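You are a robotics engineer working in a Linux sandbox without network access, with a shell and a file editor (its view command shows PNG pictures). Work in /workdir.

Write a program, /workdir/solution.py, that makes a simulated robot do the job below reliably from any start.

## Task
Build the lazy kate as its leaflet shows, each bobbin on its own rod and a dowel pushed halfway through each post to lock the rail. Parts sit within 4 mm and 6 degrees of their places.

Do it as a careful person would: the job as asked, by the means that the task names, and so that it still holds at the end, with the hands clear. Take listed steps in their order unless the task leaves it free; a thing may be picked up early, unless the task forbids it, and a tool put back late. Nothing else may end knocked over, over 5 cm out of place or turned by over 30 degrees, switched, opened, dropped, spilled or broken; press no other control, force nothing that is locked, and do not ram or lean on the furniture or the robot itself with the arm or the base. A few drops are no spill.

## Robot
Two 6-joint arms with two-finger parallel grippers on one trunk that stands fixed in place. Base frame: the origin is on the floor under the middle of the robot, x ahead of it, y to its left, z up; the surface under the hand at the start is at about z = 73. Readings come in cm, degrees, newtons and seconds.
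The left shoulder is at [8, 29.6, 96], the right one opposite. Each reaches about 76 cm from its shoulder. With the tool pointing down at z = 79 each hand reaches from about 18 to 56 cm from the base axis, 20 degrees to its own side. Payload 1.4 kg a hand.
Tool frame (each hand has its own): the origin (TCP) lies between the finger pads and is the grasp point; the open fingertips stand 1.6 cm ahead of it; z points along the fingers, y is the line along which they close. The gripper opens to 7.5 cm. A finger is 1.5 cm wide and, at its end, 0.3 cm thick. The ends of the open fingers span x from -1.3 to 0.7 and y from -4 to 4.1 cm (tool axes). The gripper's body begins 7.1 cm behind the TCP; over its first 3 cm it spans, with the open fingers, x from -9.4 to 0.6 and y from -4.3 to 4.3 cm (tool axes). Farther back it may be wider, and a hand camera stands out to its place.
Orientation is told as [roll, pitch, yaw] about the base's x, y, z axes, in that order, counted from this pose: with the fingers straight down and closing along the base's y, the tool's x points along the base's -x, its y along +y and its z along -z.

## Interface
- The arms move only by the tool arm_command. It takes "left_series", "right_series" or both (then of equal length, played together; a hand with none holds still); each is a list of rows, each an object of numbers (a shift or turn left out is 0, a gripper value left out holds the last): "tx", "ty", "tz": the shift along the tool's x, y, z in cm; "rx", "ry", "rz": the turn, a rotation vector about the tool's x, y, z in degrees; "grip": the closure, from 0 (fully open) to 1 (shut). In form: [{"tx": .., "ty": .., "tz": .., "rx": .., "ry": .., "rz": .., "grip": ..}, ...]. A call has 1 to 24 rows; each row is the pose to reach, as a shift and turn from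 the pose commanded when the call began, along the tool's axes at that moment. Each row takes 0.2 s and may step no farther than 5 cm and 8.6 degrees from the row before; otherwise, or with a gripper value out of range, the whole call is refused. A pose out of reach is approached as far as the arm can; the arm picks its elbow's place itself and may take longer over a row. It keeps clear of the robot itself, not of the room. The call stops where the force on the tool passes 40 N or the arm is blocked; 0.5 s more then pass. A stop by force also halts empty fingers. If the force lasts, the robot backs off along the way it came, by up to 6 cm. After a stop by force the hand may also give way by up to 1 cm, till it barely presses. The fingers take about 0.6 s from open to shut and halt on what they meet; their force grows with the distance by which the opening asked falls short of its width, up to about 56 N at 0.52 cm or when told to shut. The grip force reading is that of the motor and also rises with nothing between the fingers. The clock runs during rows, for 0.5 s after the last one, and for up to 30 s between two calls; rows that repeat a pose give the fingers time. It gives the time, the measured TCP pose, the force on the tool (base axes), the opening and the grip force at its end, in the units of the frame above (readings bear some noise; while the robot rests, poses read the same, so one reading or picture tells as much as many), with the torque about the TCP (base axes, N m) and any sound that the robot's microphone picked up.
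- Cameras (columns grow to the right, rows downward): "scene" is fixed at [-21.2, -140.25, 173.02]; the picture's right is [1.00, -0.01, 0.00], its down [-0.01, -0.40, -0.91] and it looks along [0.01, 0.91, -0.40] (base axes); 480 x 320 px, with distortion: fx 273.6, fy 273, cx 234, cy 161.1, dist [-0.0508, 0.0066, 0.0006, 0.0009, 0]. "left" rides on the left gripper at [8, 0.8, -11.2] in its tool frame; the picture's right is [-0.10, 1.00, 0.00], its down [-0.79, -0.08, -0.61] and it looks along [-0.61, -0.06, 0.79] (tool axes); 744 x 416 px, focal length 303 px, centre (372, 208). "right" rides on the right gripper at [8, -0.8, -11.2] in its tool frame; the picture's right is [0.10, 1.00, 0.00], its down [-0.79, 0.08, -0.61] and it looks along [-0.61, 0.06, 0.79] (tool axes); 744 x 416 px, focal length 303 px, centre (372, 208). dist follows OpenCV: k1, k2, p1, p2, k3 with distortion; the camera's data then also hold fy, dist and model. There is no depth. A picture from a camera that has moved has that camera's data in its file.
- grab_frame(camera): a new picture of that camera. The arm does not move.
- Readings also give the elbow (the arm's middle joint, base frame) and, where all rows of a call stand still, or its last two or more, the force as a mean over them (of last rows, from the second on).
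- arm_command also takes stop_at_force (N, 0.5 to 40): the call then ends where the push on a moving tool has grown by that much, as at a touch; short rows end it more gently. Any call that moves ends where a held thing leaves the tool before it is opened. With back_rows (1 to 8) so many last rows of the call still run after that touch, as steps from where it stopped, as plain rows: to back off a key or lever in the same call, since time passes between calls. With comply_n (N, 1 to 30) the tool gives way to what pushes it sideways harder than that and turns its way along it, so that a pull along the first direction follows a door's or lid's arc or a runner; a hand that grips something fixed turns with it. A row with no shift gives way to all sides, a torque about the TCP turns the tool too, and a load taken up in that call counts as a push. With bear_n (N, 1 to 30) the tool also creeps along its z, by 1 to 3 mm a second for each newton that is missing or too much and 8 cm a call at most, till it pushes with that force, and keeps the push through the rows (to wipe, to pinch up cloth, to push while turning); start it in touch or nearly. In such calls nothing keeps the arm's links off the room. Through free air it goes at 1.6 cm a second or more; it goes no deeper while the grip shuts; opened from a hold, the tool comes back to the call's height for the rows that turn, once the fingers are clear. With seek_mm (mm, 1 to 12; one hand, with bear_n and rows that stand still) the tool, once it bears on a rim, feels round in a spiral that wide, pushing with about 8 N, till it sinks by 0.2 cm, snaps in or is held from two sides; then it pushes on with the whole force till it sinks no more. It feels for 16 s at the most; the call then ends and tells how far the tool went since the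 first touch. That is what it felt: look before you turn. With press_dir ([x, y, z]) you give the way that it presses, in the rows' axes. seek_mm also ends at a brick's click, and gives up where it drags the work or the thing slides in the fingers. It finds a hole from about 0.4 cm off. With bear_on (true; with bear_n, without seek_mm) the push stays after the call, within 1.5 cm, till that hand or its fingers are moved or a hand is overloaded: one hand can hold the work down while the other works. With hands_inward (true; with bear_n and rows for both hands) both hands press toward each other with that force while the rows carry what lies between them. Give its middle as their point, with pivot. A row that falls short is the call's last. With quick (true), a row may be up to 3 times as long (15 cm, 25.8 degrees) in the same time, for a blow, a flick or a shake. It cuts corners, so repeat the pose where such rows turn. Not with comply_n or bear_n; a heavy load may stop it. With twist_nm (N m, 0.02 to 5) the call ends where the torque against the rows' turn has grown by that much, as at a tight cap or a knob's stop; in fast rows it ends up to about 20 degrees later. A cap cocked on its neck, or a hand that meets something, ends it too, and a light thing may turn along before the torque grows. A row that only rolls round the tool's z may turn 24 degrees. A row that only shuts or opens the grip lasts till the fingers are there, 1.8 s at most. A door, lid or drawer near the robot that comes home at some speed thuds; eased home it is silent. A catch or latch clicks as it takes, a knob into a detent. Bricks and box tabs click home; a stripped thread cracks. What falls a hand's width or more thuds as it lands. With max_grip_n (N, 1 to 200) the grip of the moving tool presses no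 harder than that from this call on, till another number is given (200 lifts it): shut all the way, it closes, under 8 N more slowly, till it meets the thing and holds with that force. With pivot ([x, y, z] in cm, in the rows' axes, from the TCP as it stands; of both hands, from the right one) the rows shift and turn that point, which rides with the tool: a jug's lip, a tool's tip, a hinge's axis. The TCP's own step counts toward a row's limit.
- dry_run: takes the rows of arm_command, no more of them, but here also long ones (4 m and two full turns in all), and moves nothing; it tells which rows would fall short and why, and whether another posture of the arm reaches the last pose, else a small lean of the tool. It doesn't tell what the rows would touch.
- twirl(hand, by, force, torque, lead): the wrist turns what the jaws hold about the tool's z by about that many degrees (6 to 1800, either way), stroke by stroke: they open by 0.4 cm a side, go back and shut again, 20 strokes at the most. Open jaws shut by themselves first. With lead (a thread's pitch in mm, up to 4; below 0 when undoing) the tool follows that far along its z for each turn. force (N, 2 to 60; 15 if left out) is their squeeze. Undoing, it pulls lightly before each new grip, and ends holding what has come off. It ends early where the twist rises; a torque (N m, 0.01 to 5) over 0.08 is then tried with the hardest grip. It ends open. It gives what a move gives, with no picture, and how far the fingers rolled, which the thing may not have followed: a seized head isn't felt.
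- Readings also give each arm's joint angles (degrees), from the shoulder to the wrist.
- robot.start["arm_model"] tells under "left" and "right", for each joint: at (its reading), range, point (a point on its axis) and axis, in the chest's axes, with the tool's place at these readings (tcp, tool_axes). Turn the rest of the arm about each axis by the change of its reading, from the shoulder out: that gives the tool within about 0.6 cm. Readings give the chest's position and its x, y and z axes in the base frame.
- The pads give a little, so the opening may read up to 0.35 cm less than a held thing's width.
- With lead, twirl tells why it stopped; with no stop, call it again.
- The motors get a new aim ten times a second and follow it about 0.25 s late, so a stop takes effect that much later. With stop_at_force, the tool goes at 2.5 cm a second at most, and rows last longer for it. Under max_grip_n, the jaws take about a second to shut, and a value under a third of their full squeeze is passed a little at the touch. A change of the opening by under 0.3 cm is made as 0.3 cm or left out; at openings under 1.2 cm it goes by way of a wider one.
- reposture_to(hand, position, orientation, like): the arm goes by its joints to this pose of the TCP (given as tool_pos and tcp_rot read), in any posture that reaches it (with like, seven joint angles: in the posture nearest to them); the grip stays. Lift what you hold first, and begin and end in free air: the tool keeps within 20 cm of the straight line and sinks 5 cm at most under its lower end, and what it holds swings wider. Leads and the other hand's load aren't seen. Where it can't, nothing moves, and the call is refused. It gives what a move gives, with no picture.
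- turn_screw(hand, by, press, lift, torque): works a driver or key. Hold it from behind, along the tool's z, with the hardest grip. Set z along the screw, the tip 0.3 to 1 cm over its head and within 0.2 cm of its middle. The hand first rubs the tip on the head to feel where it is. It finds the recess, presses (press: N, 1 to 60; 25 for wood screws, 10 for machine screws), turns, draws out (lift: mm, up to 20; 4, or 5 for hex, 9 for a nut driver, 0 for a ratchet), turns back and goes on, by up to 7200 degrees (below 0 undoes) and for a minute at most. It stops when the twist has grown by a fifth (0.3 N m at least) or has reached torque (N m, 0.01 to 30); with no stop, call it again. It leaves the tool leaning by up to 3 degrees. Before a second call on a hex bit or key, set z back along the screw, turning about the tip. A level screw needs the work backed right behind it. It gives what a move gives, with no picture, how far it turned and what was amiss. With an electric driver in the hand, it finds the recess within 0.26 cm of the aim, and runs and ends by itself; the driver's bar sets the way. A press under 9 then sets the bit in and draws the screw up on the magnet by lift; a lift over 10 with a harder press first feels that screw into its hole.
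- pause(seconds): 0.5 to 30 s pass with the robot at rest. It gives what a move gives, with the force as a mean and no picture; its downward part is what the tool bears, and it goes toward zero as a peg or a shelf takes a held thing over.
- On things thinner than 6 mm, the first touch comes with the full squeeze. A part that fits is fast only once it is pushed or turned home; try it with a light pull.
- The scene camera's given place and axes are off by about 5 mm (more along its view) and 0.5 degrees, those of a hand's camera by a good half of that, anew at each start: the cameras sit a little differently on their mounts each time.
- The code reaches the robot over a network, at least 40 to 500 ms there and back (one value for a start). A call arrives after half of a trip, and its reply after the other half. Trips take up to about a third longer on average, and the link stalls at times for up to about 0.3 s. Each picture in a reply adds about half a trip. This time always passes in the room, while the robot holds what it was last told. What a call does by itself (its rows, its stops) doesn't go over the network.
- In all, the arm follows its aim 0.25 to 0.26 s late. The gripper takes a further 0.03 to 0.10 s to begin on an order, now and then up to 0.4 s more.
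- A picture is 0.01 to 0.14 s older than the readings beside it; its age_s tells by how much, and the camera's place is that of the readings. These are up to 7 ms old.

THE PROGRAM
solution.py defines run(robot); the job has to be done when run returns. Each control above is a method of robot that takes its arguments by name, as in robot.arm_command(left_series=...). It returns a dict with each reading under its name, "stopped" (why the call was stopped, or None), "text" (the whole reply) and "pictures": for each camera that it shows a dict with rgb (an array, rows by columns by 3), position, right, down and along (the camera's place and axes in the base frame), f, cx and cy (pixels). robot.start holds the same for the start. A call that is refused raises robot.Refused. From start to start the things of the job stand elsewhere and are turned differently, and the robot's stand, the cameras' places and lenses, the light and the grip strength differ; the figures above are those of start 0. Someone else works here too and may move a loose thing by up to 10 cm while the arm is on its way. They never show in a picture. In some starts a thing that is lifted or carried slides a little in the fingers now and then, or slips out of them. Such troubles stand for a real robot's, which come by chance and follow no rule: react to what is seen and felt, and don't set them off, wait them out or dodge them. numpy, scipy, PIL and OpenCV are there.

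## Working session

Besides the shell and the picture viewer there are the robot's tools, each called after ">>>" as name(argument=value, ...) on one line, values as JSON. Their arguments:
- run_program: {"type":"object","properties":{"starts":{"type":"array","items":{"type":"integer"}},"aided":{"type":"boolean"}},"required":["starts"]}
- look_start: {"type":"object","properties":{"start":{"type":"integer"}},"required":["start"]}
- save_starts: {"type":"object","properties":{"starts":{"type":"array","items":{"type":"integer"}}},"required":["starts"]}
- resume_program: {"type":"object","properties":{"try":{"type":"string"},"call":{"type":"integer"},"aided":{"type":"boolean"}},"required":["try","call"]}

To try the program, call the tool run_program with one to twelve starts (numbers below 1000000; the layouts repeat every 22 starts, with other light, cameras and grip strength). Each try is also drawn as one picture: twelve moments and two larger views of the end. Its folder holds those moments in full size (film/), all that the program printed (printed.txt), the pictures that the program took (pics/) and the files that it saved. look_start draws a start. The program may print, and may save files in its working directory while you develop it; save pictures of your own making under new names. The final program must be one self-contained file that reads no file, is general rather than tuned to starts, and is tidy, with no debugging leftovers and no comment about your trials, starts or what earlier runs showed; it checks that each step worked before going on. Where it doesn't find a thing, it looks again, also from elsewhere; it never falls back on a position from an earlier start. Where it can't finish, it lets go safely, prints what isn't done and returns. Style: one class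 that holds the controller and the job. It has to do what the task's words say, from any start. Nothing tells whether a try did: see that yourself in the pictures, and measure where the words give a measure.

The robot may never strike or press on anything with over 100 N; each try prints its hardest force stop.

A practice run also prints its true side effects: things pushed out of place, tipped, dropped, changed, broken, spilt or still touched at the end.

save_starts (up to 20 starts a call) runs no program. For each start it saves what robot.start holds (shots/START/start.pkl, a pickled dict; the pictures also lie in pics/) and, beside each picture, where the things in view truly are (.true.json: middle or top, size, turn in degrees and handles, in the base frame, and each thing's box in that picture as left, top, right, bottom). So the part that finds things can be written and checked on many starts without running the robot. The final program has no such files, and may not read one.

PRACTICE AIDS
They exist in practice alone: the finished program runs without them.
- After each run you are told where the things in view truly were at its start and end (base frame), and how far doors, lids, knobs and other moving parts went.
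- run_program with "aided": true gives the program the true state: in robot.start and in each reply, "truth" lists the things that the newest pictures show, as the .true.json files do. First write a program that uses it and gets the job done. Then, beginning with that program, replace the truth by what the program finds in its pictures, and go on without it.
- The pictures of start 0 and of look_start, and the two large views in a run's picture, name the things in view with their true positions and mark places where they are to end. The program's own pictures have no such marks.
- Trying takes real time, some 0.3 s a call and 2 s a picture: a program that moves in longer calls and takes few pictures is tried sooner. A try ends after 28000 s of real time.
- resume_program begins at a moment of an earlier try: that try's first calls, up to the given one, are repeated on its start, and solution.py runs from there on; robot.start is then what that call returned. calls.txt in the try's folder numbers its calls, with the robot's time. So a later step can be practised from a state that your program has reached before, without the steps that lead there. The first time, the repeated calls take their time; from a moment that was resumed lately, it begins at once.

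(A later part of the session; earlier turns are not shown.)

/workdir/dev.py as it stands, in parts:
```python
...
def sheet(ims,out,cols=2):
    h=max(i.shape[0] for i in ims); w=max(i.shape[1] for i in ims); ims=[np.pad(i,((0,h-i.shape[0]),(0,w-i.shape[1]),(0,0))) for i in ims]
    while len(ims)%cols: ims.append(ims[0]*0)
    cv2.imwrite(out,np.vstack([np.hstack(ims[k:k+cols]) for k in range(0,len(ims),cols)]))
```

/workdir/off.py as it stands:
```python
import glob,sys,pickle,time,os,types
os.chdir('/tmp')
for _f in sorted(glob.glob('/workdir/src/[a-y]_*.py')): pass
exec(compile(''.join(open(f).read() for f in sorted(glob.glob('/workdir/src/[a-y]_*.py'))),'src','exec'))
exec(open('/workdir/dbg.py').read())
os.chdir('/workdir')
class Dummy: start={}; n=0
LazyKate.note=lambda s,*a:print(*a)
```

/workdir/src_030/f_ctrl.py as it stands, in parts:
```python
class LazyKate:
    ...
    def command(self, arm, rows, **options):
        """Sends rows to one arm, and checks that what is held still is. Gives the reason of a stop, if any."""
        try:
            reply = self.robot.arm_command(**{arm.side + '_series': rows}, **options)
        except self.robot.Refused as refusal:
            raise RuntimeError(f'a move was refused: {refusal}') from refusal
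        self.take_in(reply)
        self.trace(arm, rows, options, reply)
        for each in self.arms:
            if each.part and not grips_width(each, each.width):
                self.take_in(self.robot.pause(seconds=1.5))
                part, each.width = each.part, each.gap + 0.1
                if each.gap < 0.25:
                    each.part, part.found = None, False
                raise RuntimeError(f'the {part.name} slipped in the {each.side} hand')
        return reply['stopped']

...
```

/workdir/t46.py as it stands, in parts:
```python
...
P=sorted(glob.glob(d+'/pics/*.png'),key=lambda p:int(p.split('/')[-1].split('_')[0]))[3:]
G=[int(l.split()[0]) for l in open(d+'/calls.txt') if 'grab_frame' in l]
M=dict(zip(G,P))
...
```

```bash
cd /workdir && cat src/h_* src/i_*
```

```text
    # ------------------------------------------------------------ gripping

    def rate_grips(self, arm, part, grips, frame, path, play):
        """Scores of grips, by the part's twins, with the part at a pose and shifted along a path."""
        tools = (frame @ part.twins @ grips.poses[:, None]).reshape(-1, 4, 4)
        gaps = np.minimum(grips.widths + play, FULL_GAP).repeat(len(part.twins))
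        stations = [tools @ pose((0, 0, -back)) for back in (0, 2.5, 5)] + [pose(shift) @ tools for shift in path]
        alive, score = np.arange(len(tools)), np.zeros(len(tools))
        slack = np.full(len(tools), 25.0)
        for station in stations:
            joints = joints_for(arm, station[alive])
            slack[alive] = np.minimum(slack[alive], joint_room(arm.linkage, joints))
            score[alive] -= np.abs(joints[:, 4]) / 60 / len(stations)
            alive = alive[slack[alive] > grips.slack]
        for station in stations:
            if len(alive):
                joints = joints_for(arm, station[alive])
                room = self.room_for(arm, joints, gaps[alive], [part])
                score[alive] += np.minimum(room, 1.5) * 2 / len(stations)
                alive = alive[room > grips.margin]
        if len(alive):
            shut = grips.widths.repeat(len(part.twins))[alive]
            alive = alive[self.room_for(arm, joints_for(arm, tools[alive]), shut, [part]) > grips.margin - 0.1]
        result = np.full(len(tools), -np.inf)
        result[alive] = (score + slack / 12)[alive]
        return result.reshape(len(grips.poses), -1)

    def choices(self, part, leeway):
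        """For each arm the grips that it may use on a part: only the present one while the part is held."""
        for arm in self.arms:
            if arm.part is part:
                return [(arm, loosened(grip_table([(inverse(arm.hold), arm.width, 0.0)], -0.15, 1.5), leeway))]
        return [(arm, loosened(part.grips, leeway)) for arm in self.arms]

    def rate_start(self, arm, part, grips):
        if arm.part is part:
            return np.where(np.arange(len(part.twins)) == 0, 0.0, -np.inf)[None]
        path = [] if is_entered(part) else [part.lift * Z]
        scores = self.rate_grips(arm, part, grips, part.frame, path, TAKING_PLAY) + grips.merits[:, None]
        tools = part.frame @ part.twins @ grips.poses[:, None]
        for failed in part.failures:
            scores -= 0.8 * np.exp(-(np.linalg.norm((tools - failed) * (3, 3, 3, 1), axis=(2, 3)) / 2) ** 2)
        return scores

    def rate_seat(self, arm, part, grips):
        """Scores of grips, by drops and twins, for sliding a part onto its seat."""
        way, top = part.seat[:3, 2], misfit(part).height if is_caught(part) else part.depth + part.hover
        paths = {drop: [way * (top - drop) * share for share in (0.3, 1)] for drop in part.drops}
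        return np.array([self.rate_grips(arm, part, grips, aim_for(part, drop), path, LEAVING_PLAY) - 0.4 * drop
                         for drop, path in paths.items()])

    def plan_direct(self, part, leeway):
        """The best way to bring a part to its seat in one grip, or None."""
        plans = []
        for arm, grips in self.choices(part, leeway):
            starts, seats = self.rate_start(arm, part, grips), self.rate_seat(arm, part, grips)
            if is_entered(part):
                alike = [nearest_twin(part, part.seat, part.frame @ twin) for twin in part.twins]
                nearer = np.array(part.drops) < max(misfit(part).height - 1.0, part.drops[0] + 0.01)
                total = starts + seats[:, :, alike] + np.where(nearer, 0, -20 if arm.part else -np.inf)[:, None, None]
                drop, kind, first = np.unravel_index(np.argmax(total), total.shape)
                last = alike[first]
            else:
                total = starts.max(1)[:, None] + seats
                drop, kind, last = np.unravel_index(np.argmax(total), total.shape)
                first = np.argmax(starts[kind])
            plans.append(SimpleNamespace(score=total.max(), arm=arm, grip=part.twins[first] @ grips.poses[kind],
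                                         width=grips.widths[kind], twin=part.twins[last] @ inverse(part.twins[first]),
                                         drop=part.drops[drop], stop=None))
        best = max(plans, key=lambda plan: plan.score)
        return best if np.isfinite(best.score) else None

    def free_stops(self, part):
        """Poses in which a part could be set down on the mat, clear of everything."""
        balls, things = shape_balls(part.solids), without(self.scene, [part])
        raised = [body('', BOARD[1:])] + without(things, [self.board, self.table])
        level = [frame for up in part.ups for frame in resting_poses(part, up, 30)]
        stops = np.array([shifted(frame, (x, y, 0))
                          for x, y, frame in product((-15, -9, 0, 10, 16), range(-36, 37, 6), level)])
        return stops[clearance(place_balls(stops, balls), raised) > 2.5]

    def plan_detour(self, part, leeway, aimless=False):
        """The best way to set a part down so that it can be taken anew, or None; aimless, to set it down anywhere.

        The part is let go at stop and comes to lie at rest, which differs where it is left to topple.
        """
        starts = [(arm, grips, self.rate_start(arm, part, grips)) for arm, grips in self.choices(part, leeway)]
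        starts = [(arm, grips, start) for arm, grips, start in starts if np.isfinite(start).any()]
        rests, anew, plans = self.free_stops(part), loosened(part.grips, leeway), []
        seats = [self.rate_seat(arm, part, anew).max((0, 2)) + anew.merits for arm in self.arms]
        for count, rest in enumerate(self.random.permutation(rests)[:250 * bool(starts)]):
            if count >= 40 and len(plans) > 5:
                break
            onward = -3.0 * (part.round and abs(rest[2, 2]) < 0.5)
            if not aimless:
                onward += max((self.rate_grips(arm, part, anew, rest, [3 * Z], TAKING_PLAY).max(1) + seat).max()
                              for arm, seat in zip(self.arms, seats))
            for (arm, grips, start), roll in product(starts, part.rolls if np.isfinite(onward) else ()):
                stop = shifted(rest @ pose(axes=turn(roll * Z)), abs(roll) / 80 * Z)
                leaving = self.rate_grips(arm, part, grips, shifted(stop, 0.2 * Z), [3 * Z], LEAVING_PLAY)
                total = start.max(1)[:, None] + leaving
                kind, last = np.unravel_index(np.argmax(total), total.shape)
                first = part.twins[np.argmax(start[kind])]
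                if np.isfinite(total.max()):
                    twin = part.twins[last] @ inverse(first)
                    plans.append(SimpleNamespace(score=total.max() + onward - abs(roll) / 10, arm=arm,
                                                 width=grips.widths[kind], grip=first @ grips.poses[kind],
                                                 stop=stop @ twin, rest=rest @ twin))
        return max(plans, key=lambda plan: plan.score, default=None)

    def plan(self, part):
        """How to go on with a part: in one grip if that can be done, and with as much room as can be had."""
        plan = (self.plan_direct(part, 0) or self.plan_direct(part, 0.2) or self.plan_detour(part, 0.1)
                or self.plan_direct(part, 0.45) or self.plan_detour(part, 0.45)
                or self.plan_detour(part, 0.6, aimless=True))
        if plan is None:
            part.found = any(arm.part is part for arm in self.arms)
            raise RuntimeError(f'no hand can get at the {part.name}')
        return plan

    def still_there(self, part, view):
        """Checks a part, and the loose ones next to it, against a view. Tells whether all are about where they were.

        A long part that was moved along itself still shows much of its outline, so more of it is asked for.
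        """
        before, middle = part.frame, carry(part.frame, part.middle)
        for other in [part] + without(self.parts, [part]):
            near = np.linalg.norm(carry(other.frame, other.middle) - middle) < 12 + other.span / 2
            if other is part or near and other.found and other.loose and other.alarms < 3:
                least = 0.85 - 0.1 * other.alarms if other is part and part.loose and part.span > 20 else 0.0
                if self.sight(other, [view], SHIFTED, least) is False:
                    other.found, other.alarms = False, other.alarms + 1
        return not self.missing and np.linalg.norm(twist_between(before, part.frame, middle)[:3]) < 1.0

    def take(self, part, plan):
        """Grips a part, and lifts it unless it is on its way in. Tells whether that worked."""
        arm, gap, entered = plan.arm, min(plan.width + TAKING_PLAY, FULL_GAP), is_entered(part)

        def short_by(distance):
            return part.frame @ plan.grip @ pose((0, 0, -distance))

        part.failures.append(short_by(0))
        self.make_way(arm, [short_by(6), short_by(0), shifted(short_by(0), 5 * Z)], gap)
        if gap < arm.gap and self.room_for(arm, arm.joints, gap) < 1:
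            self.park(arm)
        self.set_gap(arm, min(gap, arm.gap))
        self.travel(arm, short_by(5.5))
        self.set_gap(arm, gap)
        if not self.still_there(part, self.look(arm)):
            return False
        self.slide(arm, short_by(2.5), 1.0)
        if self.still_there(part, self.look(arm)):
            self.slide(arm, short_by(0), stop_at_force=15)
            miss = carry(inverse(arm.tool), short_by(0)[:3, 3])
            self.note('miss', miss)
            if 0.25 < np.hypot(miss[0], miss[2]) < 1:
                self.slide(arm, short_by(0), stop_at_force=15)
            self.set_gap(arm, 0, part.force)
            if grips_width(arm, plan.width):
                arm.part, arm.grip, arm.width = part, plan.grip, plan.width
                part.failures.pop()
                set_hold(arm, pinched(arm.tool, part.frame, plan.grip), 0.15, 2.0)
                if not entered:
                    self.slide(arm, shifted(arm.tool, part.lift * Z))
                self.check_hold(arm, [self.look(arm)])
                return True
            self.note('GRIP FAILED', arm.gap, plan.width)
            self.set_gap(arm, gap)
        self.slide(arm, arm.tool @ pose((0, 0, -4)), 0.8)
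        return False

    def let_go(self, arm):
        """Opens the fingers a little and draws them back until they are clear."""
        arm.part = None
        self.set_gap(arm, arm.gap + LEAVING_PLAY)
        tools = np.array([arm.tool @ pose((0, 0, -back)) for back in (5.5, 6.5, 7.5)])
        joints = joints_for(arm, tools)
        room = np.minimum(self.room_for(arm, joints, arm.gap), 2.0) - 10 * (joint_room(arm.linkage, joints) < 3)
        self.slide(arm, tools[np.argmax(room)], 0.8)

    def set_down(self, part, plan):
        """Lays the held part on the mat."""
        arm = plan.arm
        self.make_way(arm, [plan.stop @ inverse(arm.hold)], arm.gap)
        self.travel(arm, shifted(plan.stop, 3 * Z) @ inverse(arm.hold))
        self.track_held(arm, [self.look(arm)])
        self.slide(arm, shifted(plan.stop, -0.1 * Z) @ inverse(arm.hold), 0.3, stop_at_force=8)
        self.let_go(arm)
        part.frame = part.rest = shifted(plan.rest, (part.frame - plan.stop)[:3, 3] * (1, 1, 0))
        part.spread, part.loose = LYING, True
        self.still_there(part, self.look(arm))

    def put_away(self, arm, choosy=True):
        """Frees a hand. A part that is not in its host is set down: on a free spot if choosy, else right below."""
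        if not is_caught(arm.part):
            plan = self.plan_detour(arm.part, 0.6, aimless=True) if choosy else None
            if plan:
                self.set_down(arm.part, plan)
                return
            if choosy:
                self.park(arm)
            self.slide(arm, shifted(arm.tool, -(lowest(own_balls(arm)) + 1) * Z), stop_at_force=8)
            arm.part.found = False
        self.let_go(arm)

    def check_hold(self, arm, views, jolt=1.0):
        """Tracks the held part. If its pose in the fingers can't be made out, it is put away to be taken anew."""
        part = arm.part
        if not self.track_held(arm, views, jolt):
            self.put_away(arm)
            part.found = False
            raise RuntimeError(f'the {part.name} was lost from sight in the {arm.side} hand')

    def fetch(self, part):
        """Gets a part into a hand in a grip that can seat it. Gives the plan for that."""
        for _ in range(10):
            self.search()
            plan = self.plan(part)
            self.note('PLAN', part.name, plan.arm.side, round(plan.score, 1), 'grip', plan.grip[:3, 3], 'toolz', (part.frame @ plan.grip)[:3, 2], 'drop', getattr(plan, 'drop', None), 'stop', None if plan.stop is None else plan.stop[:3, 2:].T)
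            if plan.arm.part is not part:
                if not self.take(part, plan) or plan.stop is None:
                    continue
            if plan.stop is None:
                return plan
            self.set_down(part, plan)
        raise RuntimeError(f'the {part.name} could not be picked up')

    # ------------------------------------------------------------ joining

    def watch(self, arm, part, tools):
        """Puts the other hand's camera where it sees the joint from the side while this arm goes through some poses."""
        joints, way, mouths = joints_for(arm, np.array(tools)), part.seat[:3, 2], meeting_points(part, part.depth)
        rises = (0.1, 1, 3) if part.hosts[0] is self.base or part.through else (0.3, 2, -2, -4, -6)
        points = [mouth + way * rise for mouth in mouths for rise in rises]
        merit = crossing(way, mouths.mean(0) - (tools[0] @ arm.camera)[:3, 3])
        blockers, avoid = (arm_balls(arm, joints, arm.gap + 1, load).reshape(-1, 4) for load in (None, load_balls(arm)))
        place = self.vantage(self.other(arm), points, (22, 26, 31, 36), merit,
                             [part] + without(part.hosts, [self.base]), blockers, avoid)
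        if place:
            self.travel(place.arm, place.tool)

    def sight_hosts(self, part, views, steady=False):
        """Corrects the poses of a part's hosts. steady tells that nothing has touched them since they were surveyed."""
        off = misfit(part)
        touching = off.height < part.depth + 0.3 and off.aside < 3
        for host in part.hosts:
            if host is self.base:
                self.sight(host, views)
                continue
            if steady:
                spread = host.doubt + wobble(host.middle, 0.01, 0.05 * host.lean)
                fit = self.fit_resting(host, views, host.frame, host.frame, spread)
                self.note('steady', host.name, round(fit.share, 2), fit.count, twist_between(host.frame, fit.frame, carry(host.frame, host.length * Z)))
                if verdict(fit):
                    host.frame = fit.frame
                if verdict(fit) is not False:
                    continue
            if touching or host.lean > 1 or self.sight(host, views) is False:
                self.sight(host, views, wobble(host.middle, 0.05, (2.5, 2.5, 0.5)))

    def survey(self, part):
        """Views a part's hosts from more and more sides, until it is sure where their mouths are."""
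        for arm in self.arms:
            if arm.part:
                self.park(arm)
        for host in part.hosts:
            host.doubt = host.spread
        points = [carry(host.frame, share * host.length * Z) for host in part.hosts for share in (0.45, 0.75, 1)]
        views = [self.look(arm) for arm in self.arms]
        while True:
            self.audit(part.hosts, views)
            self.sight_hosts(part, views)
            doubt = mouth_doubt(part)
            self.note('SURVEY', len(views), doubt, self.truth(part.hosts[0]))
            if np.linalg.norm(doubt) < 0.035 or len(views) > 5:
                return
            view = self.view_of(points, (20, 25, 31), crossing(part.seat[:3, 2], doubt), part.hosts)
            if view is None or any(np.linalg.norm((view.frame - other.frame)[:3, 3]) < 3 for other in views):
                return
            views.append(view)

    def observe(self, arm, jolt=1.0, steady=False):
        """Updates the held part and its hosts by both cameras."""
        views = [self.look(arm), self.look(self.other(arm))]
        self.check_hold(arm, views, jolt)
        self.sight_hosts(arm.part, views, steady)
        self.note('OFF', vars(misfit(arm.part)), self.truth(arm.part), '| host', self.truth(arm.part.hosts[0]), 'doubt', mouth_doubt(arm.part))

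    def enter(self, arm, part, aim, stir):
        """Lines the held part up with its hosts and starts it in, circling by stir.

        A host that may stay leaning after a miss has to be surveyed anew, so there is only one attempt.
        """
        way, in_base = -part.seat[:3, 2], part.hosts[0] is self.base
        for attempt in range(3 if part.hosts[0].lean < 1 else 1):
            self.observe(arm, 1.0, not attempt)
            self.approach(arm, aim(part.depth + 1.8), way, stop_at_force=15)
            self.observe(arm, 0.5, not attempt)
            for _ in range(5):
                self.approach(arm, aim(part.depth + 0.55), way, stop_at_force=15)
                self.observe(arm, 0.2, not attempt)
                error = cross(aim(part.depth + 0.55)[:3, 3] - arm.tool[:3, 3], way)
                self.note('ERR', error)
                if np.linalg.norm(error) < 0.12:
                    break
            self.approach(arm, aim(part.depth), way, 1.0, max(stir, 0.2 * (attempt > 0)), stop_at_force=12)
            self.observe(arm)
            if in_base and not is_entered(part) and (attempt == 2 or not is_beside(part)):
                self.bear(arm, way, 9, seek_mm=4)
                self.observe(arm)
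            if is_caught(part):
                return
            self.slide(arm, aim(part.depth + part.hover), 0.4, stop_at_force=20)
        raise RuntimeError(f'the {part.name} does not go in')

    def push_home(self, arm, part, aim, drop):
        """Slides the held part on to where it is let go. If it does not get deep enough to stand, it is drawn out."""
        way, step = -part.seat[:3, 2], 0.6 if part.depth > 5 else 0.3
        for attempt in range(5):
            if attempt % 2 and not drop:
                self.bear(arm, way, 7 + 5 * attempt)
            else:
                self.slide(arm, aim(drop or -0.15), step, 0.2 * (attempt > 1), stop_at_force=12)
            self.observe(arm)
            if not is_caught(part):
                break
            enough = part.depth - 1 if attempt == 4 else drop + 1 if drop else 0.17 + 0.12 * attempt
            if misfit(part).height < enough or host_lean(part) > 4.5:
                return
        self.slide(arm, aim(part.depth + part.hover), 0.4, stop_at_force=20)
        raise RuntimeError(f'the {part.name} hangs on its way in')

    def push_through(self, arm, part, plan):
        """Slides the held part on through its host. It is straightened first and kept circling, lest it jam."""
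        seat = aim_for(part, 0)
        for attempt in range(5):
            for height, stir in ((misfit(part).height, 0.0), (plan.drop, 0.12 + 0.03 * attempt)):
                self.slide(arm, seat @ pose(height * Z) @ plan.twin @ inverse(arm.hold), 0.3, stir, stop_at_force=12)
                self.observe(arm)
                if host_lean(part) < 1.5:
                    seat = aim_for(part, 0)
            tolerance = 0.5 if plan.drop else 0.11 + 0.02 * attempt
            if abs(misfit(part).height - plan.drop) < tolerance and host_lean(part) < 2:
                return

    def sight_seated(self, part, views):
        """Looks for a part all along its way in, but first where it was let go and on its seat. Gives the best fit."""
        last, way = part.frame, part.seat[:3, 2]
        along = np.outer(np.r_[way, 0, 0, 0], np.r_[way, 0, 0, 0])
        spread = wobble(part.seat[:3, :3] @ part.middle, 0.1, 1.5) + spread_of(0.12, 1) + 0.2 * along
        fits = []
        for frame in (last, aim_for(part, 0)):
            part.frame = frame
            start = scan_body(views, part, self.scene, carry(frame, part.middle), spread_of(0.25, 2) + 0.8 * along)
            fits.append(self.fit_resting(part, views, frame if start is None else start, frame, spread))
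        best = max(fits, key=support_of)
        part.frame = best.frame
        frames = [shifted(best.frame, way * (height - misfit(part).height))
                  for height in np.arange(-2.4 * part.through, part.depth, 0.6)]
        other = self.fit_any(part, views, frames, spread)
        self.note('seated', part.name, [(round(fit.share, 2), fit.count, round(float(way @ (fit.frame - part.seat)[:3, 3]), 2)) for fit in fits + [other]])
        if support_of(other) > 1.15 * support_of(best) + 3:
            best = other
        part.found = bool(verdict(best))
        part.frame = part.rest = best.frame if part.found else last
        part.spread, part.doubt = spread, best.spread
        return best

    def confirm(self, part):
        """Finds where a part that was let go has come to rest, from more sides if need be. Tells whether it is home.

        A part that has no stop is always measured from the side as well.
        """
        views, way, shun = [self.look(arm) for arm in self.arms], part.seat[:3, 2], []
        while True:
            sure = is_clear(self.sight_seated(part, views)) and way @ part.doubt[:3, :3] @ way < 0.15 ** 2
            measure = part.through and abs(misfit(part).height) < 0.6
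            if sure and (shun or not measure) or len(shun) > 3:
                break
            shun += [unit(part.seat[:3, 3] - view.frame[:3, 3]) for view in views]
            merit = broadside(way) if sure else novelty(shun)
            view = self.view_of(extremes(part), (18, 22, 27, 33), merit, [part])
            if view is None:
                break
            views = views * part.found + [view]
        self.sight_hosts(part, views)
        self.note('CONFIRM', part.name, part.found, vars(misfit(part)), self.truth(part), 'axial %.2f' % np.sqrt(way @ part.doubt[:3, :3] @ way))
        return part.found and is_home(part)

    def recheck(self, part):
        """Takes a part that was seated for unseated unless it is seen to be home still."""
        part.seated = False
        if self.confirm(part):
            settle(part)

    def audit(self, parts, views):
        """Makes sure that the seated ones among some parts have not been knocked from their places."""
        for part in parts:
            if part.seated and is_absent(self.fit_resting(part, views, part.frame, part.rest, part.spread)):
                self.note('AUDIT', part.name)
                self.recheck(part)
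                if not part.seated:
                    raise RuntimeError(f'the {part.name} has come out again')

    def join(self, part, plan, stir):
        """Puts the held part on its seat, or as near as this grip allows, and lets go. Tells whether it is home."""
        arm = plan.arm

        def aim(height):
            return aim_for(part, height) @ plan.twin @ inverse(arm.hold)

        top = misfit(part).height if is_caught(part) else part.depth + part.hover
        tools = [aim(height) for height in np.linspace(top, plan.drop, 4)]
        self.make_way(arm, tools, arm.gap + 1)
        if not is_entered(part):
            self.travel(arm, tools[0])
        elif not is_caught(part):
            self.slide(arm, tools[0], 0.4, stop_at_force=20)
        self.watch(arm, part, tools + [tools[-1] @ pose((0, 0, -5))])
        if not is_entered(part):
            self.enter(arm, part, aim, stir)
        if part.through:
            self.push_through(arm, part, plan)
        else:
            self.push_home(arm, part, aim, plan.drop)
        self.let_go(arm)
        part.loose = False
        if plan.drop and not part.through:
            part.frame = aim_for(part, 0) @ plan.twin
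        return self.confirm(part)

    # ------------------------------------------------------------ the job

    def install(self, part):
        """Makes one attempt to bring a part home, from wherever it is now. After many in vain, it is gripped anew."""
        for arm in self.arms:
            if arm.part and (arm.part is not part or part.attempts % 6 == 0):
                self.put_away(arm)
        self.search()
        if not is_entered(part) and part.hosts[0] is not self.base:
            self.survey(part)
        home = is_home(part) and all(arm.part is not part for arm in self.arms)
        if not home and not self.join(part, self.fetch(part), 0.2 * (part.through or part.attempts > 2)):
            raise RuntimeError(f'the {part.name} does not sit right')
        settle(part)
        self.audit(without(self.parts, [part]), [arm.view for arm in self.arms])

    def assemble(self):
        """Fits the parts in the leaflet's order, and goes back to any that has come out again."""
        while self.unseated:
            part = self.unseated[0]
            part.attempts += 1
            self.note('STEP' if part.attempts == 1 else 'AGAIN', part.name, self.save(part) if part.attempts == 1 else '')
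            try:
                self.install(part)
            except RuntimeError as error:
                self.note('TROUBLE', error)
                if part.attempts > 15:
                    raise

    def leave(self):
        """Sets down what is still held and takes both hands away."""
        for attempt in range(4):
            for arm in sorted(self.arms, key=lambda arm: (not arm.part, -arm.tool[2, 3])):
                try:
                    if arm.part:
                        self.put_away(arm, attempt < 2)
                    self.park(arm)
                except RuntimeError as error:
                    print(f'The {arm.side} hand is not clear yet: {error}.')

    def build(self):
        """Follows the leaflet step by step, and then checks the parts that a hand may have brushed since."""
        try:
            if self.unknown:
                self.find_kit()
            self.assemble()
            self.note('STEP', 'inspection', self.save(None))
            for part in self.parts[-5:-1]:
                self.recheck(part)
                self.assemble()
            print('The lazy kate is built.')
        except RuntimeError as error:
            print(f'Stopped because {error}. Not fitted:', ', '.join(part.name for part in self.unseated))
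        finally:
            self.leave()
```

```bash
cd /workdir && cat mont.py show2.py; ls runs/032_start104 runs/032_start104/pics | head -30; ls runs/032_start104/pics | wc -l; cat offlib.py; cat mk.py; cat dbg.py | head -80
```

```text
import sys,cv2,numpy as np
def mont(paths,out,cols=2,scale=1.0):
    ims=[cv2.imread(p) for p in paths]
    ims=[cv2.resize(i,None,fx=scale,fy=scale,interpolation=cv2.INTER_CUBIC if scale>1 else cv2.INTER_AREA) for i in ims]
    h=max(i.shape[0] for i in ims); w=max(i.shape[1] for i in ims)
    rows=(len(ims)+cols-1)//cols
    M=np.zeros((rows*h,cols*w,3),np.uint8)
    for k,i in enumerate(ims):
        r,c=divmod(k,cols); M[r*h:r*h+i.shape[0],c*w:c*w+i.shape[1]]=i
        cv2.putText(M,paths[k].split('/')[-1][:-4] if 'shots' not in paths[k] else paths[k].split('/')[1],(c*w+4,r*h+14),0,0.45,(0,255,0),1)
    cv2.imwrite(out,M)
if __name__=='__main__':
    mont(sys.argv[4:],sys.argv[1],int(sys.argv[2]),float(sys.argv[3]))
# show2.py RUN partidx n...  -> raw crops with the estimate at the NEXT state drawn
exec(open('/workdir/offlib.py').read())
def rv(run):
    d=f'/workdir/runs/{run}'
    S=pickle.load(open(d+'/states.pkl','rb')); P=sorted((f for f in glob.glob(d+'/pics/*.png') if not os.path.basename(f).startswith('000_')),key=lambda f:int(os.path.basename(f).split('_')[0]))
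    return d,S,P
if __name__=='__main__':
    ims=[]
    for spec in sys.argv[1:]:
        run,n=spec.split(':')[:2]; d,S,P=rv(run); v,s=get_view(S,P,int(n)); im=cv2.imread(v.file)
        if len(spec.split(':'))>2:
            x0,y0,x1,y1=map(int,spec.split(':')[2].split(',')); im=cv2.resize(im[y0:y1,x0:x1],(744,416),interpolation=cv2.INTER_CUBIC)
        cv2.putText(im,f'{run}:{n} {s["side"]}',(5,18),0,0.6,(0,255,255),2); ims.append(im)
    while len(ims)%2: ims.append(ims[0]*0)
    cv2.imwrite('/workdir/v/m.png',np.vstack([np.hstack(ims[i:i+2]) for i in range(0,len(ims),2)]))
runs/032_start104:
calls.txt
film
film.png
pics
printed.txt
solution.py

runs/032_start104/pics:
000_left.json
000_left.png
000_right.json
000_right.png
000_scene.json
000_scene.png
005_left.json
005_left.png
007_right.json
007_right.png
010_right.json
010_right.png
013_right.json
013_right.png
015_right.json
015_right.png
018_right.json
018_right.png
021_right.json
021_right.png
023_left.json
1122
exec(open('/workdir/off.py').read())
import json
def layout(s):
    st=pickle.load(open(f'/workdir/shots/{s}/start.pkl','rb'))
    r=Dummy(); r.start=st
    k=LazyKate(r)
    T=json.load(open(f'/workdir/shots/{s}/pics/000_scene.true.json'))['things']
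    for c in ('left','right'): T+=json.load(open(f'/workdir/shots/{s}/pics/000_{c}.true.json'))['things']
    g=[t for t in T if 'dowel' in t['name']]; K=np.array((g[0]['centre'][0]+12.5,max(t['centre'][1] for t in g)+24,73.9))
    for a in k.arms: a.foot=pose(-K); locate(a)
    k.unknown=[]; k.K=K
    for p in k.parts:
        if not p.loose: continue
        key={'rail':'top rail','peg':'tension peg'}.get(p.name,p.name.split()[0]+' plying')
        t=next((t for t in T if key in t['name']),None)
        if t is None: print('no truth',p.name); p.found=True; continue
        c=np.array(t['centre'])-K
        if p.name=='rail': R=turn((0,0,t['yaw']+90))
        elif t['tilt']: R=turn((0,0,t['yaw']+90))@turn((0,90,0))
        else: R=np.eye(3)
        p.frame=p.rest=pose(c,R)@pose(-p.middle); p.found=True; p.spread=LYING
    return k
def put(arm,tool):
    arm.read_joints=joints_for(arm,tool); arm.read=reading_for(arm,joints_for(arm,tool)); arm.read_joints=backward(arm.linkage,arm.read); locate(arm)
def tdesc(tool):
    z=tool[:3,2]; return 'tilt %.0f head %.0f'%(np.degrees(np.arccos(-z[2])),np.degrees(np.arctan2(z[1],z[0])))
import zlib
def run_views(run):
    d=sorted(glob.glob(f'/workdir/runs/{run}*'))[0]
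    S=pickle.load(open(d+'/states.pkl','rb')); P=sorted((f for f in glob.glob(d+'/pics/*.png') if not os.path.basename(f).startswith('000_')),key=lambda f:int(os.path.basename(f).split('_')[0]))
    return d,S,P
def get_view(S,P,n):
    s=next(s for s in S if s['n']==n); f=P[s['pic']-1]
    j=json.load(open(f[:-4]+'.json')); j['rgb']=cv2.imread(f)[:,:,::-1]; v=make_view(j); v.name=f'{n}.png'; v.file=f
    v.frame=s['frame']; v.hidden=np.unpackbits(np.frombuffer(zlib.decompress(s['hidden']),np.uint8))[:v.hidden.size].reshape(v.hidden.shape)>0
    return v,s
def set_state(k,s):
    for p,(f,fo) in zip(k.parts,s['parts']): p.frame=f; p.found=fo
    k.base.frame=s['base']
def load_ck(d):
    return restore(Dummy(),sorted(glob.glob(d+'/ck_*.pkl'),key=lambda f:int(f.split('_')[-1][:-4]))[-1])
_d=open('/workdir/dev.py').read(); exec(_d[_d.index('def draw('):])
def level_under(place,bodies): return 30 - cast(bodies, np.array([place[0], place[1], 30.0]), -Z[None])[0][0]
import glob,sys
src=''.join(open(f).read() for f in sorted(glob.glob('/workdir/src/[a-y]_*.py')))
out=src+'\n'+open('/workdir/dbg.py').read()+'\n'+''.join(open(f).read() for f in sys.argv[1:])
compile(out,'s','exec')
open('/workdir/solution.py','w').write(out)
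import pickle, time, traceback, os, zlib
np.set_printoptions(precision=2, suppress=True, linewidth=250, legacy='1.25')
class Rec:
    def __init__(s, robot): s.r=robot; s.start=robot.start; s.Refused=robot.Refused; s.n=0; s.truth=robot.start.get('truth'); s.pics=0; s.states=[]; s.t=0
    def __getattr__(s, name):
        f=getattr(s.r,name)
        def g(**kw):
            rep=f(**kw); s.n+=1; s.t=rep.get('time',s.t)
            if name=='grab_frame': s.pics+=1
            if rep.get('truth'): s.truth=rep['truth']
            return rep
        return g
OUT=open('notes.txt','w')
def _fmt(a):
    if isinstance(a,dict): return ' '.join(f'{k}={v:.2f}' for k,v in a.items())
    return a
def _note(self,*a): print(f'[{self.robot.n}]',*map(_fmt,a),file=OUT,flush=True)
def _trace(self,arm,rows,options,r):
    s=arm.side
    extra=[l for l in r['text'].split('\n') if l.strip() and not any(l.startswith(k) for k in ('time','left_','right_','chest','truth','  ','left joints','right joints'))]
    self.note(f"t={r['time']} {s} n={len(rows)} {({a:b for a,b in options.items() if a!='press_dir'} or '')} tool={arm.tool[:3,3]} F={r[s+'_wrist_force']} gap={arm.gap}",*(['STOP',r['stopped']] if r['stopped'] else []), ' | '.join(extra)[:400])
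def _truth(self,part):
    T=self.robot.truth
    if not T: return ''
    T=T['things'] if isinstance(T,dict) else T
    c=inverse(self.left.foot)[:3,3]; K=np.array([41.5 if c[0]<44 else 46.5,round((c[1]-3)/5)*5+3,73.9])
    key={'base':'kate base','rod':'steel','post':'post','rail':'top rail','peg':'tension peg'}.get(part.name,part.name.split()[0]+(' plying' if 'bobbin' in part.name else ''))
    m=carry(part.frame,part.middle); L=[(np.array(t['centre'])-K,t['tilt']) for t in T if key in t['name'] and not (part.name=='rail' and 0)]
    if not L: return 'est %s'%m
    p,tl=min(L,key=lambda e:np.linalg.norm(e[0]-m)); return f'est {m} true {p} tilt {tl}'
def _save(self,part):
    r=self.robot; self.robot=None; name=f'ck_{r.n}.pkl'
    pickle.dump(dict(vars(self)),open(name,'wb')); self.robot=r; return f'{name} t={r.t} cpu={time.process_time():.0f}'
_look=LazyKate.look
def _look2(self,arm):
    v=_look(self,arm); r=self.robot
    if hasattr(r,'states'): r.states.append(dict(n=r.n,pic=r.pics,side=arm.side,frame=v.frame,hidden=zlib.compress(np.packbits(v.hidden).tobytes()),parts=[(p.frame,p.found) for p in self.parts],base=self.base.frame,tool=arm.tool,gap=arm.gap,truth=r.truth))
    return v
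LazyKate.note=_note; LazyKate.trace=_trace; LazyKate.truth=_truth; LazyKate.save=_save; LazyKate.look=_look2
def restore(robot,path):
    k=LazyKate.__new__(LazyKate); vars(k).update(pickle.load(open(path,'rb'))); k.robot=robot
    k.table.solids=TABLE; k.board.solids=BOARD; k.base.solids=BASE; k.leaflet.solids=LEAFLET
    k.base.doubt=IN_FENCE; k.base.lean=0.0
    for a in k.arms: a.barred=getattr(a,'barred',[])
    fresh=[p for s in list_steps(k.base) for p in s]
    for p,f in zip(k.parts,fresh): vars(p).update(KINDS[p.name]); p.seat=f.seat; [setattr(p,a,b) for a,b in vars(f).items() if not hasattr(p,a)]
    return k
def main(robot): LazyKate(robot).build()
def run(robot):
    rec=Rec(robot); t0=time.time(); c0=time.process_time()
    try: main(rec)
    except Exception: traceback.print_exc(file=OUT); print(traceback.format_exc()[-900:])
    pickle.dump(rec.states,open('states.pkl','wb'))
    print('calls',rec.n,'real',round(time.time()-t0),'cpu',round(time.process_time()-c0))
```

```bash
cd /workdir && cat > sheet.py <<'EOF'
# sheet.py RUN from to [every] [cols] [scale] -> v/m.png : the try's own pictures with call numbers and times
import sys,glob,cv2,numpy as np
def pics(run):
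    d='/workdir/runs/'+run
    P=sorted(glob.glob(d+'/pics/*.png'),key=lambda p:int(p.split('/')[-1].split('_')[0]))[3:]
    G=[(int(l.split()[0]),l.split()[1]) for l in open(d+'/calls.txt') if 'grab_frame' in l]
    return [(n,t,p) for (n,t),p in zip(G,P)]
if __name__=='__main__':
    a=sys.argv; L=[e for e in pics(a[1]) if int(a[2])<=e[0]<=int(a[3])][::int(a[4]) if len(a)>4 else 1]
    cols=int(a[5]) if len(a)>5 else 4; sc=float(a[6]) if len(a)>6 else 0.5
    ims=[]
    for n,t,p in L:
        im=cv2.resize(cv2.imread(p),None,fx=sc,fy=sc,interpolation=cv2.INTER_AREA); cv2.putText(im,f'{n} {t}s {p.split("_")[-1][0]}',(4,14),0,0.5,(0,255,0),2); ims.append(im)
    while len(ims)%cols: ims.append(ims[0]*0)
    cv2.imwrite('/workdir/v/m.png',np.vstack([np.hstack(ims[i:i+cols]) for i in range(0,len(ims),cols)])); print(len(L))
EOF
python sheet.py 032_start104 50 125 2 4 0.5
```

```text
24
```

View /workdir/v/m.png

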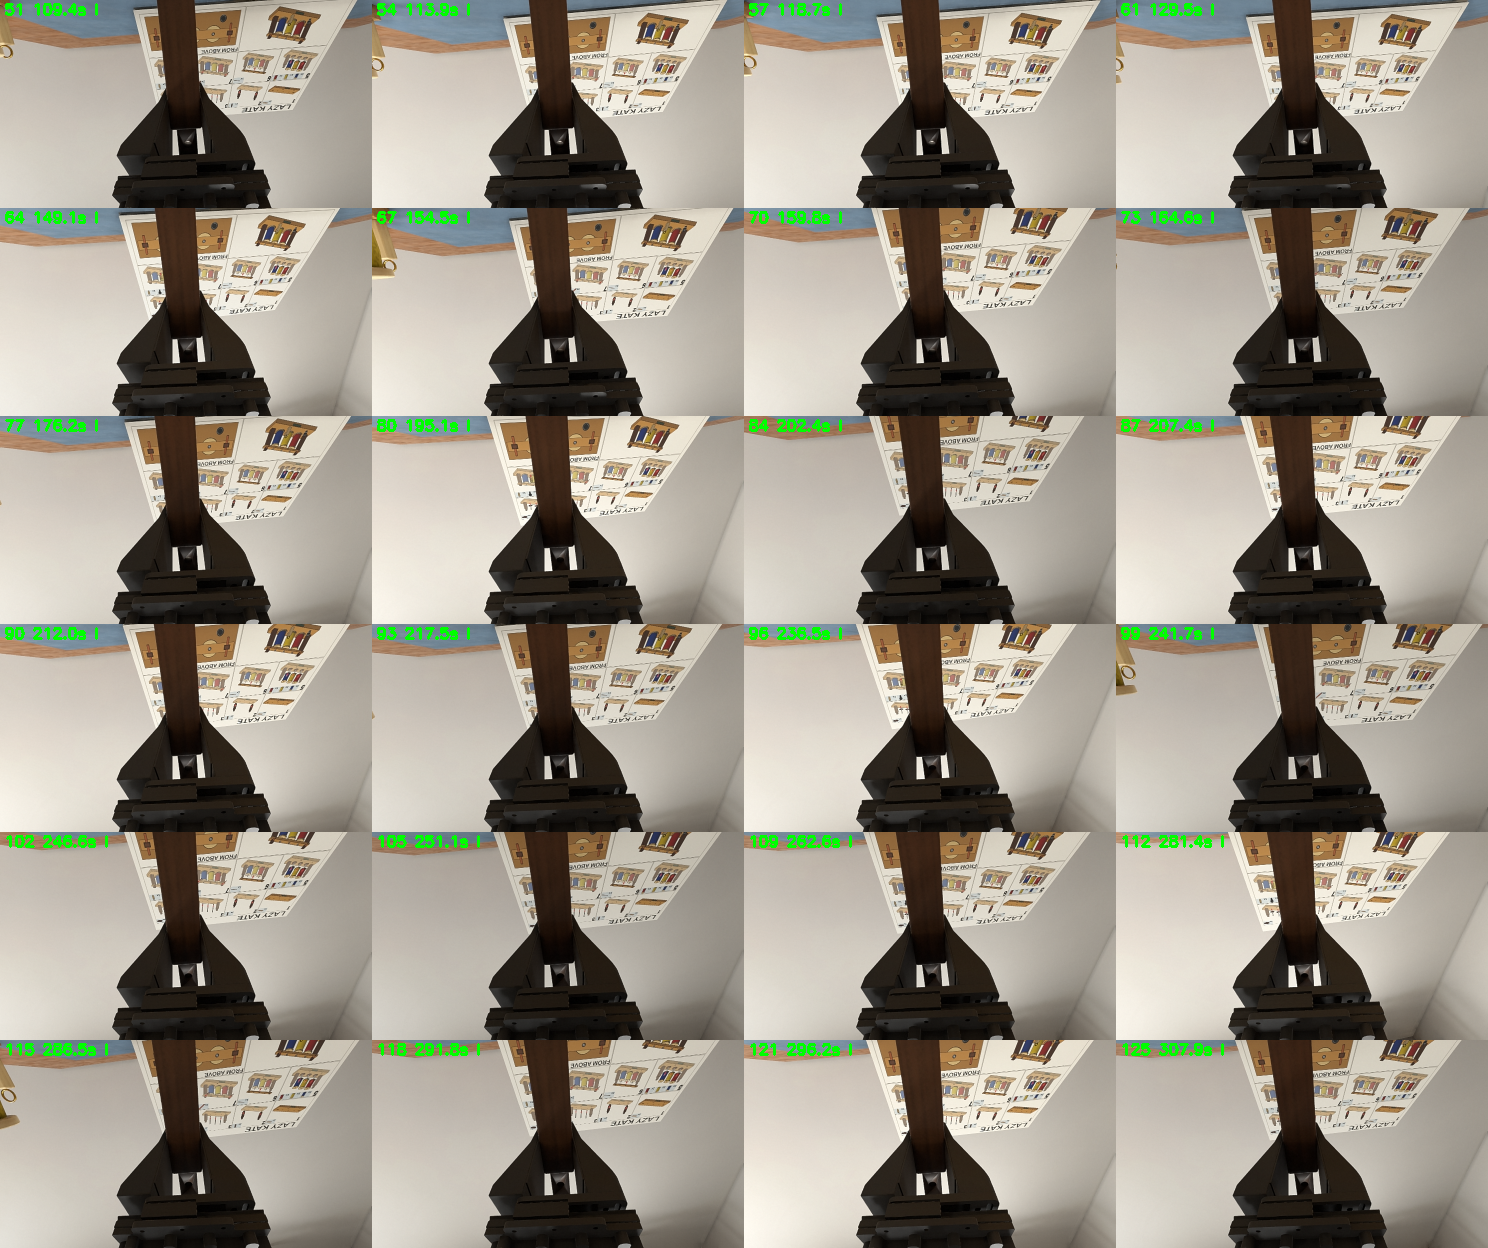

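```bash
cd /workdir && python - <<'EOF'
import re
s=open('sheet.py').read()
s=s.replace("if int(a[2])<=e[0]<=int(a[3])]","if int(a[2])<=e[0]<=int(a[3]) and (len(a)<8 or a[7] in e[2].split('_')[-1])]")
open('sheet.py','w').write(s)
EOF
python sheet.py 032_start104 1 110 1 4 0.5 right
```

```text
32
```

View /workdir/v/m.png

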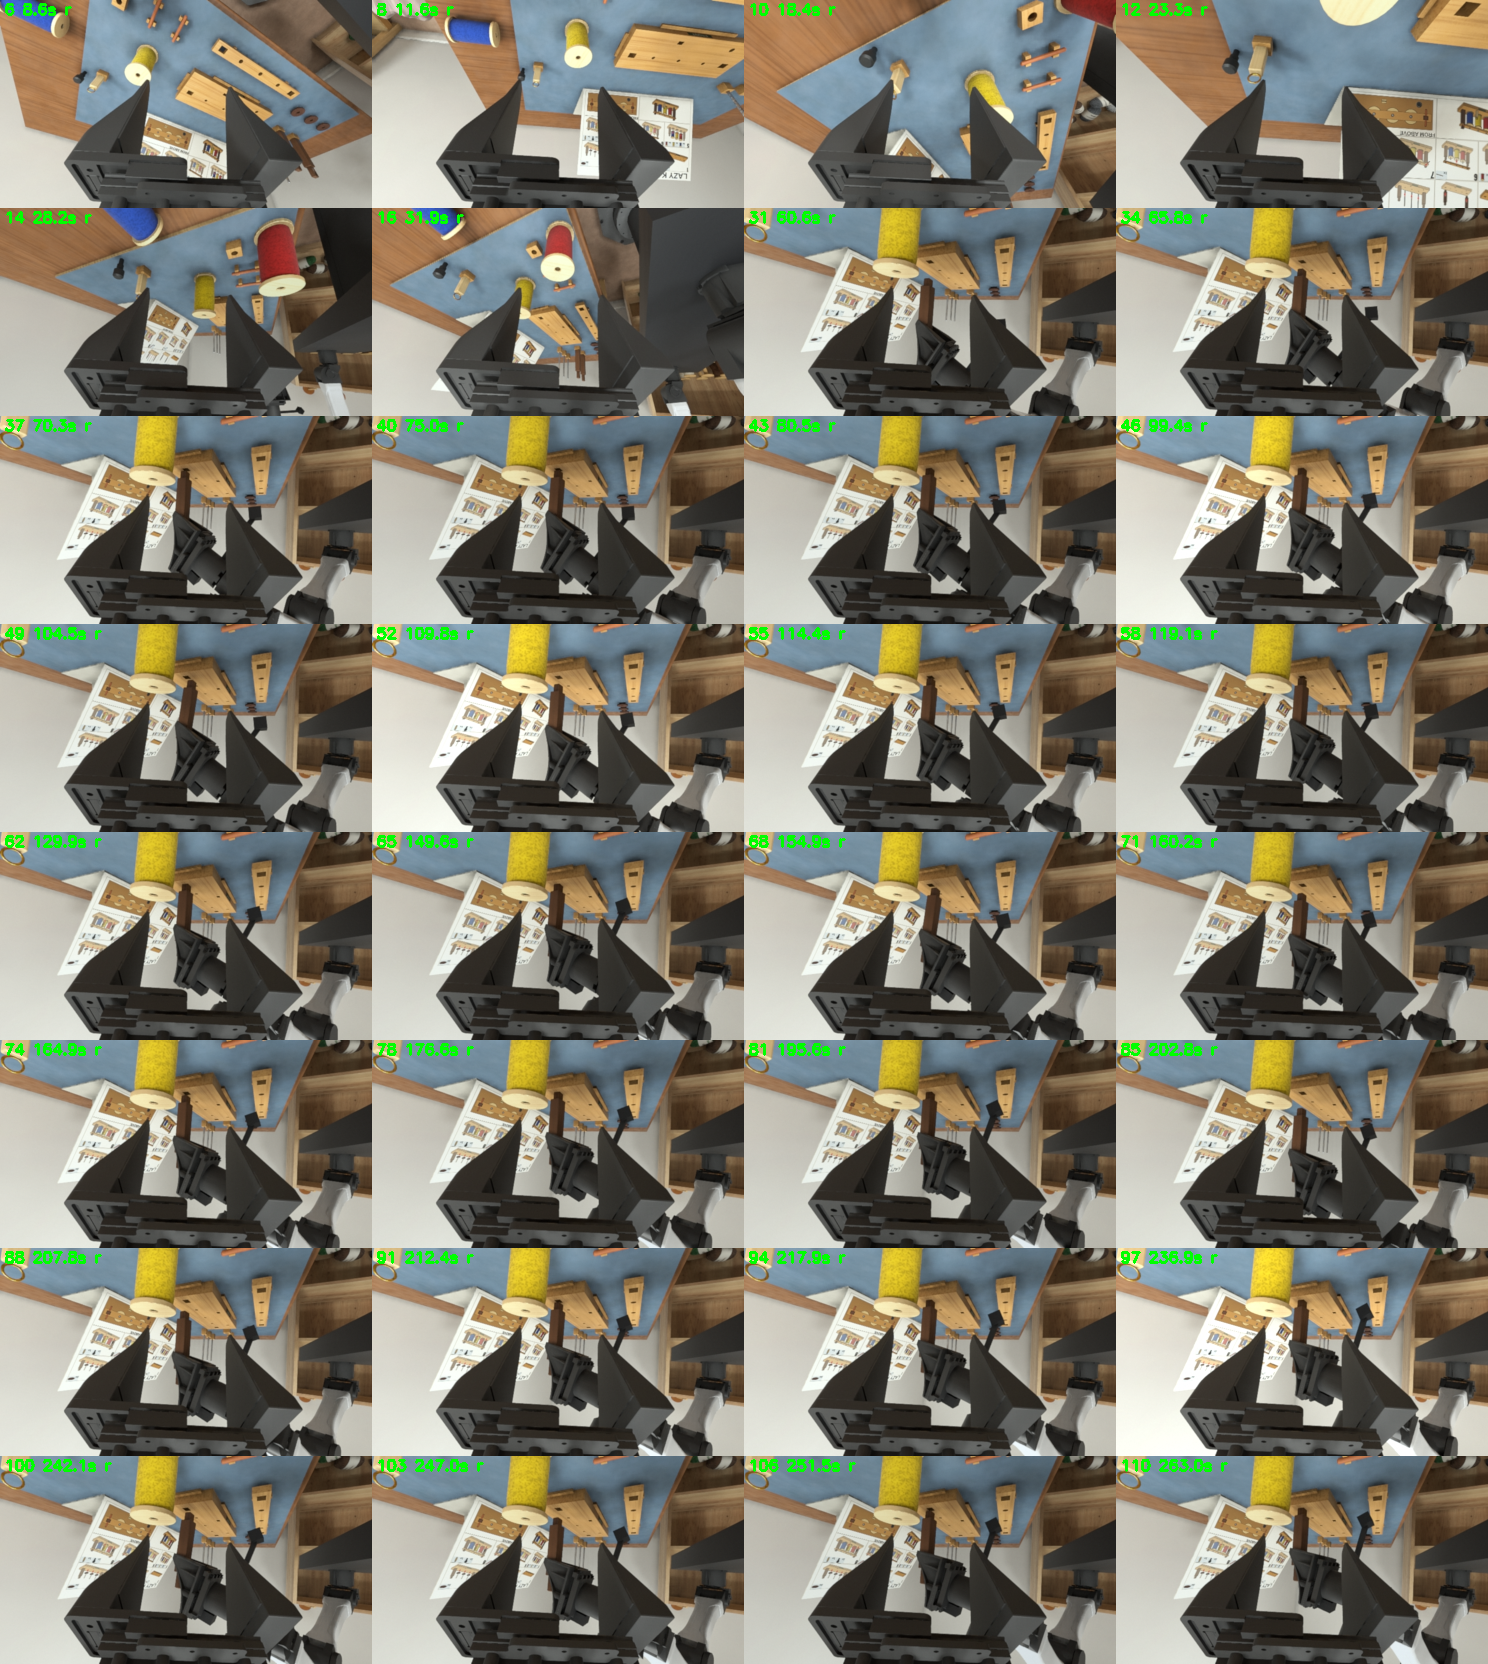

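```bash
cd /workdir && python sheet.py 032_start100 128 200 1 5 0.4 && cp v/m.png v/a.png && grep -n -E "^(1[3-9][0-9]) " runs/032_start100/calls.txt | awk '{printf "%s:%s ",$1,$4}' | sed 's/arm_command/A/g;s/grab_frame/G/g' | sed 's/[0-9]*:\([0-9]*\):/\1/g'
```

```text
37
130A 131G 132G 133A 134G 135G 136A 137G 138G 139A 140G 141G 142A 143A 144G 145G 146A 147A 148G 149A 150G 151A 152A 153A 154A 155G 156A 157A 158G 159G 160A 161G 162G 163A 164G 165G 166A 167G 168G 169A 170G 171G 172A 173G 174G 175A 176G 177G 178A 179G 180G 181A 182G 183G 184A 185A 186A 187A 188A 189A 190A 191G 192A 193G 194A 195G 196A 197A 198G 199A 
```

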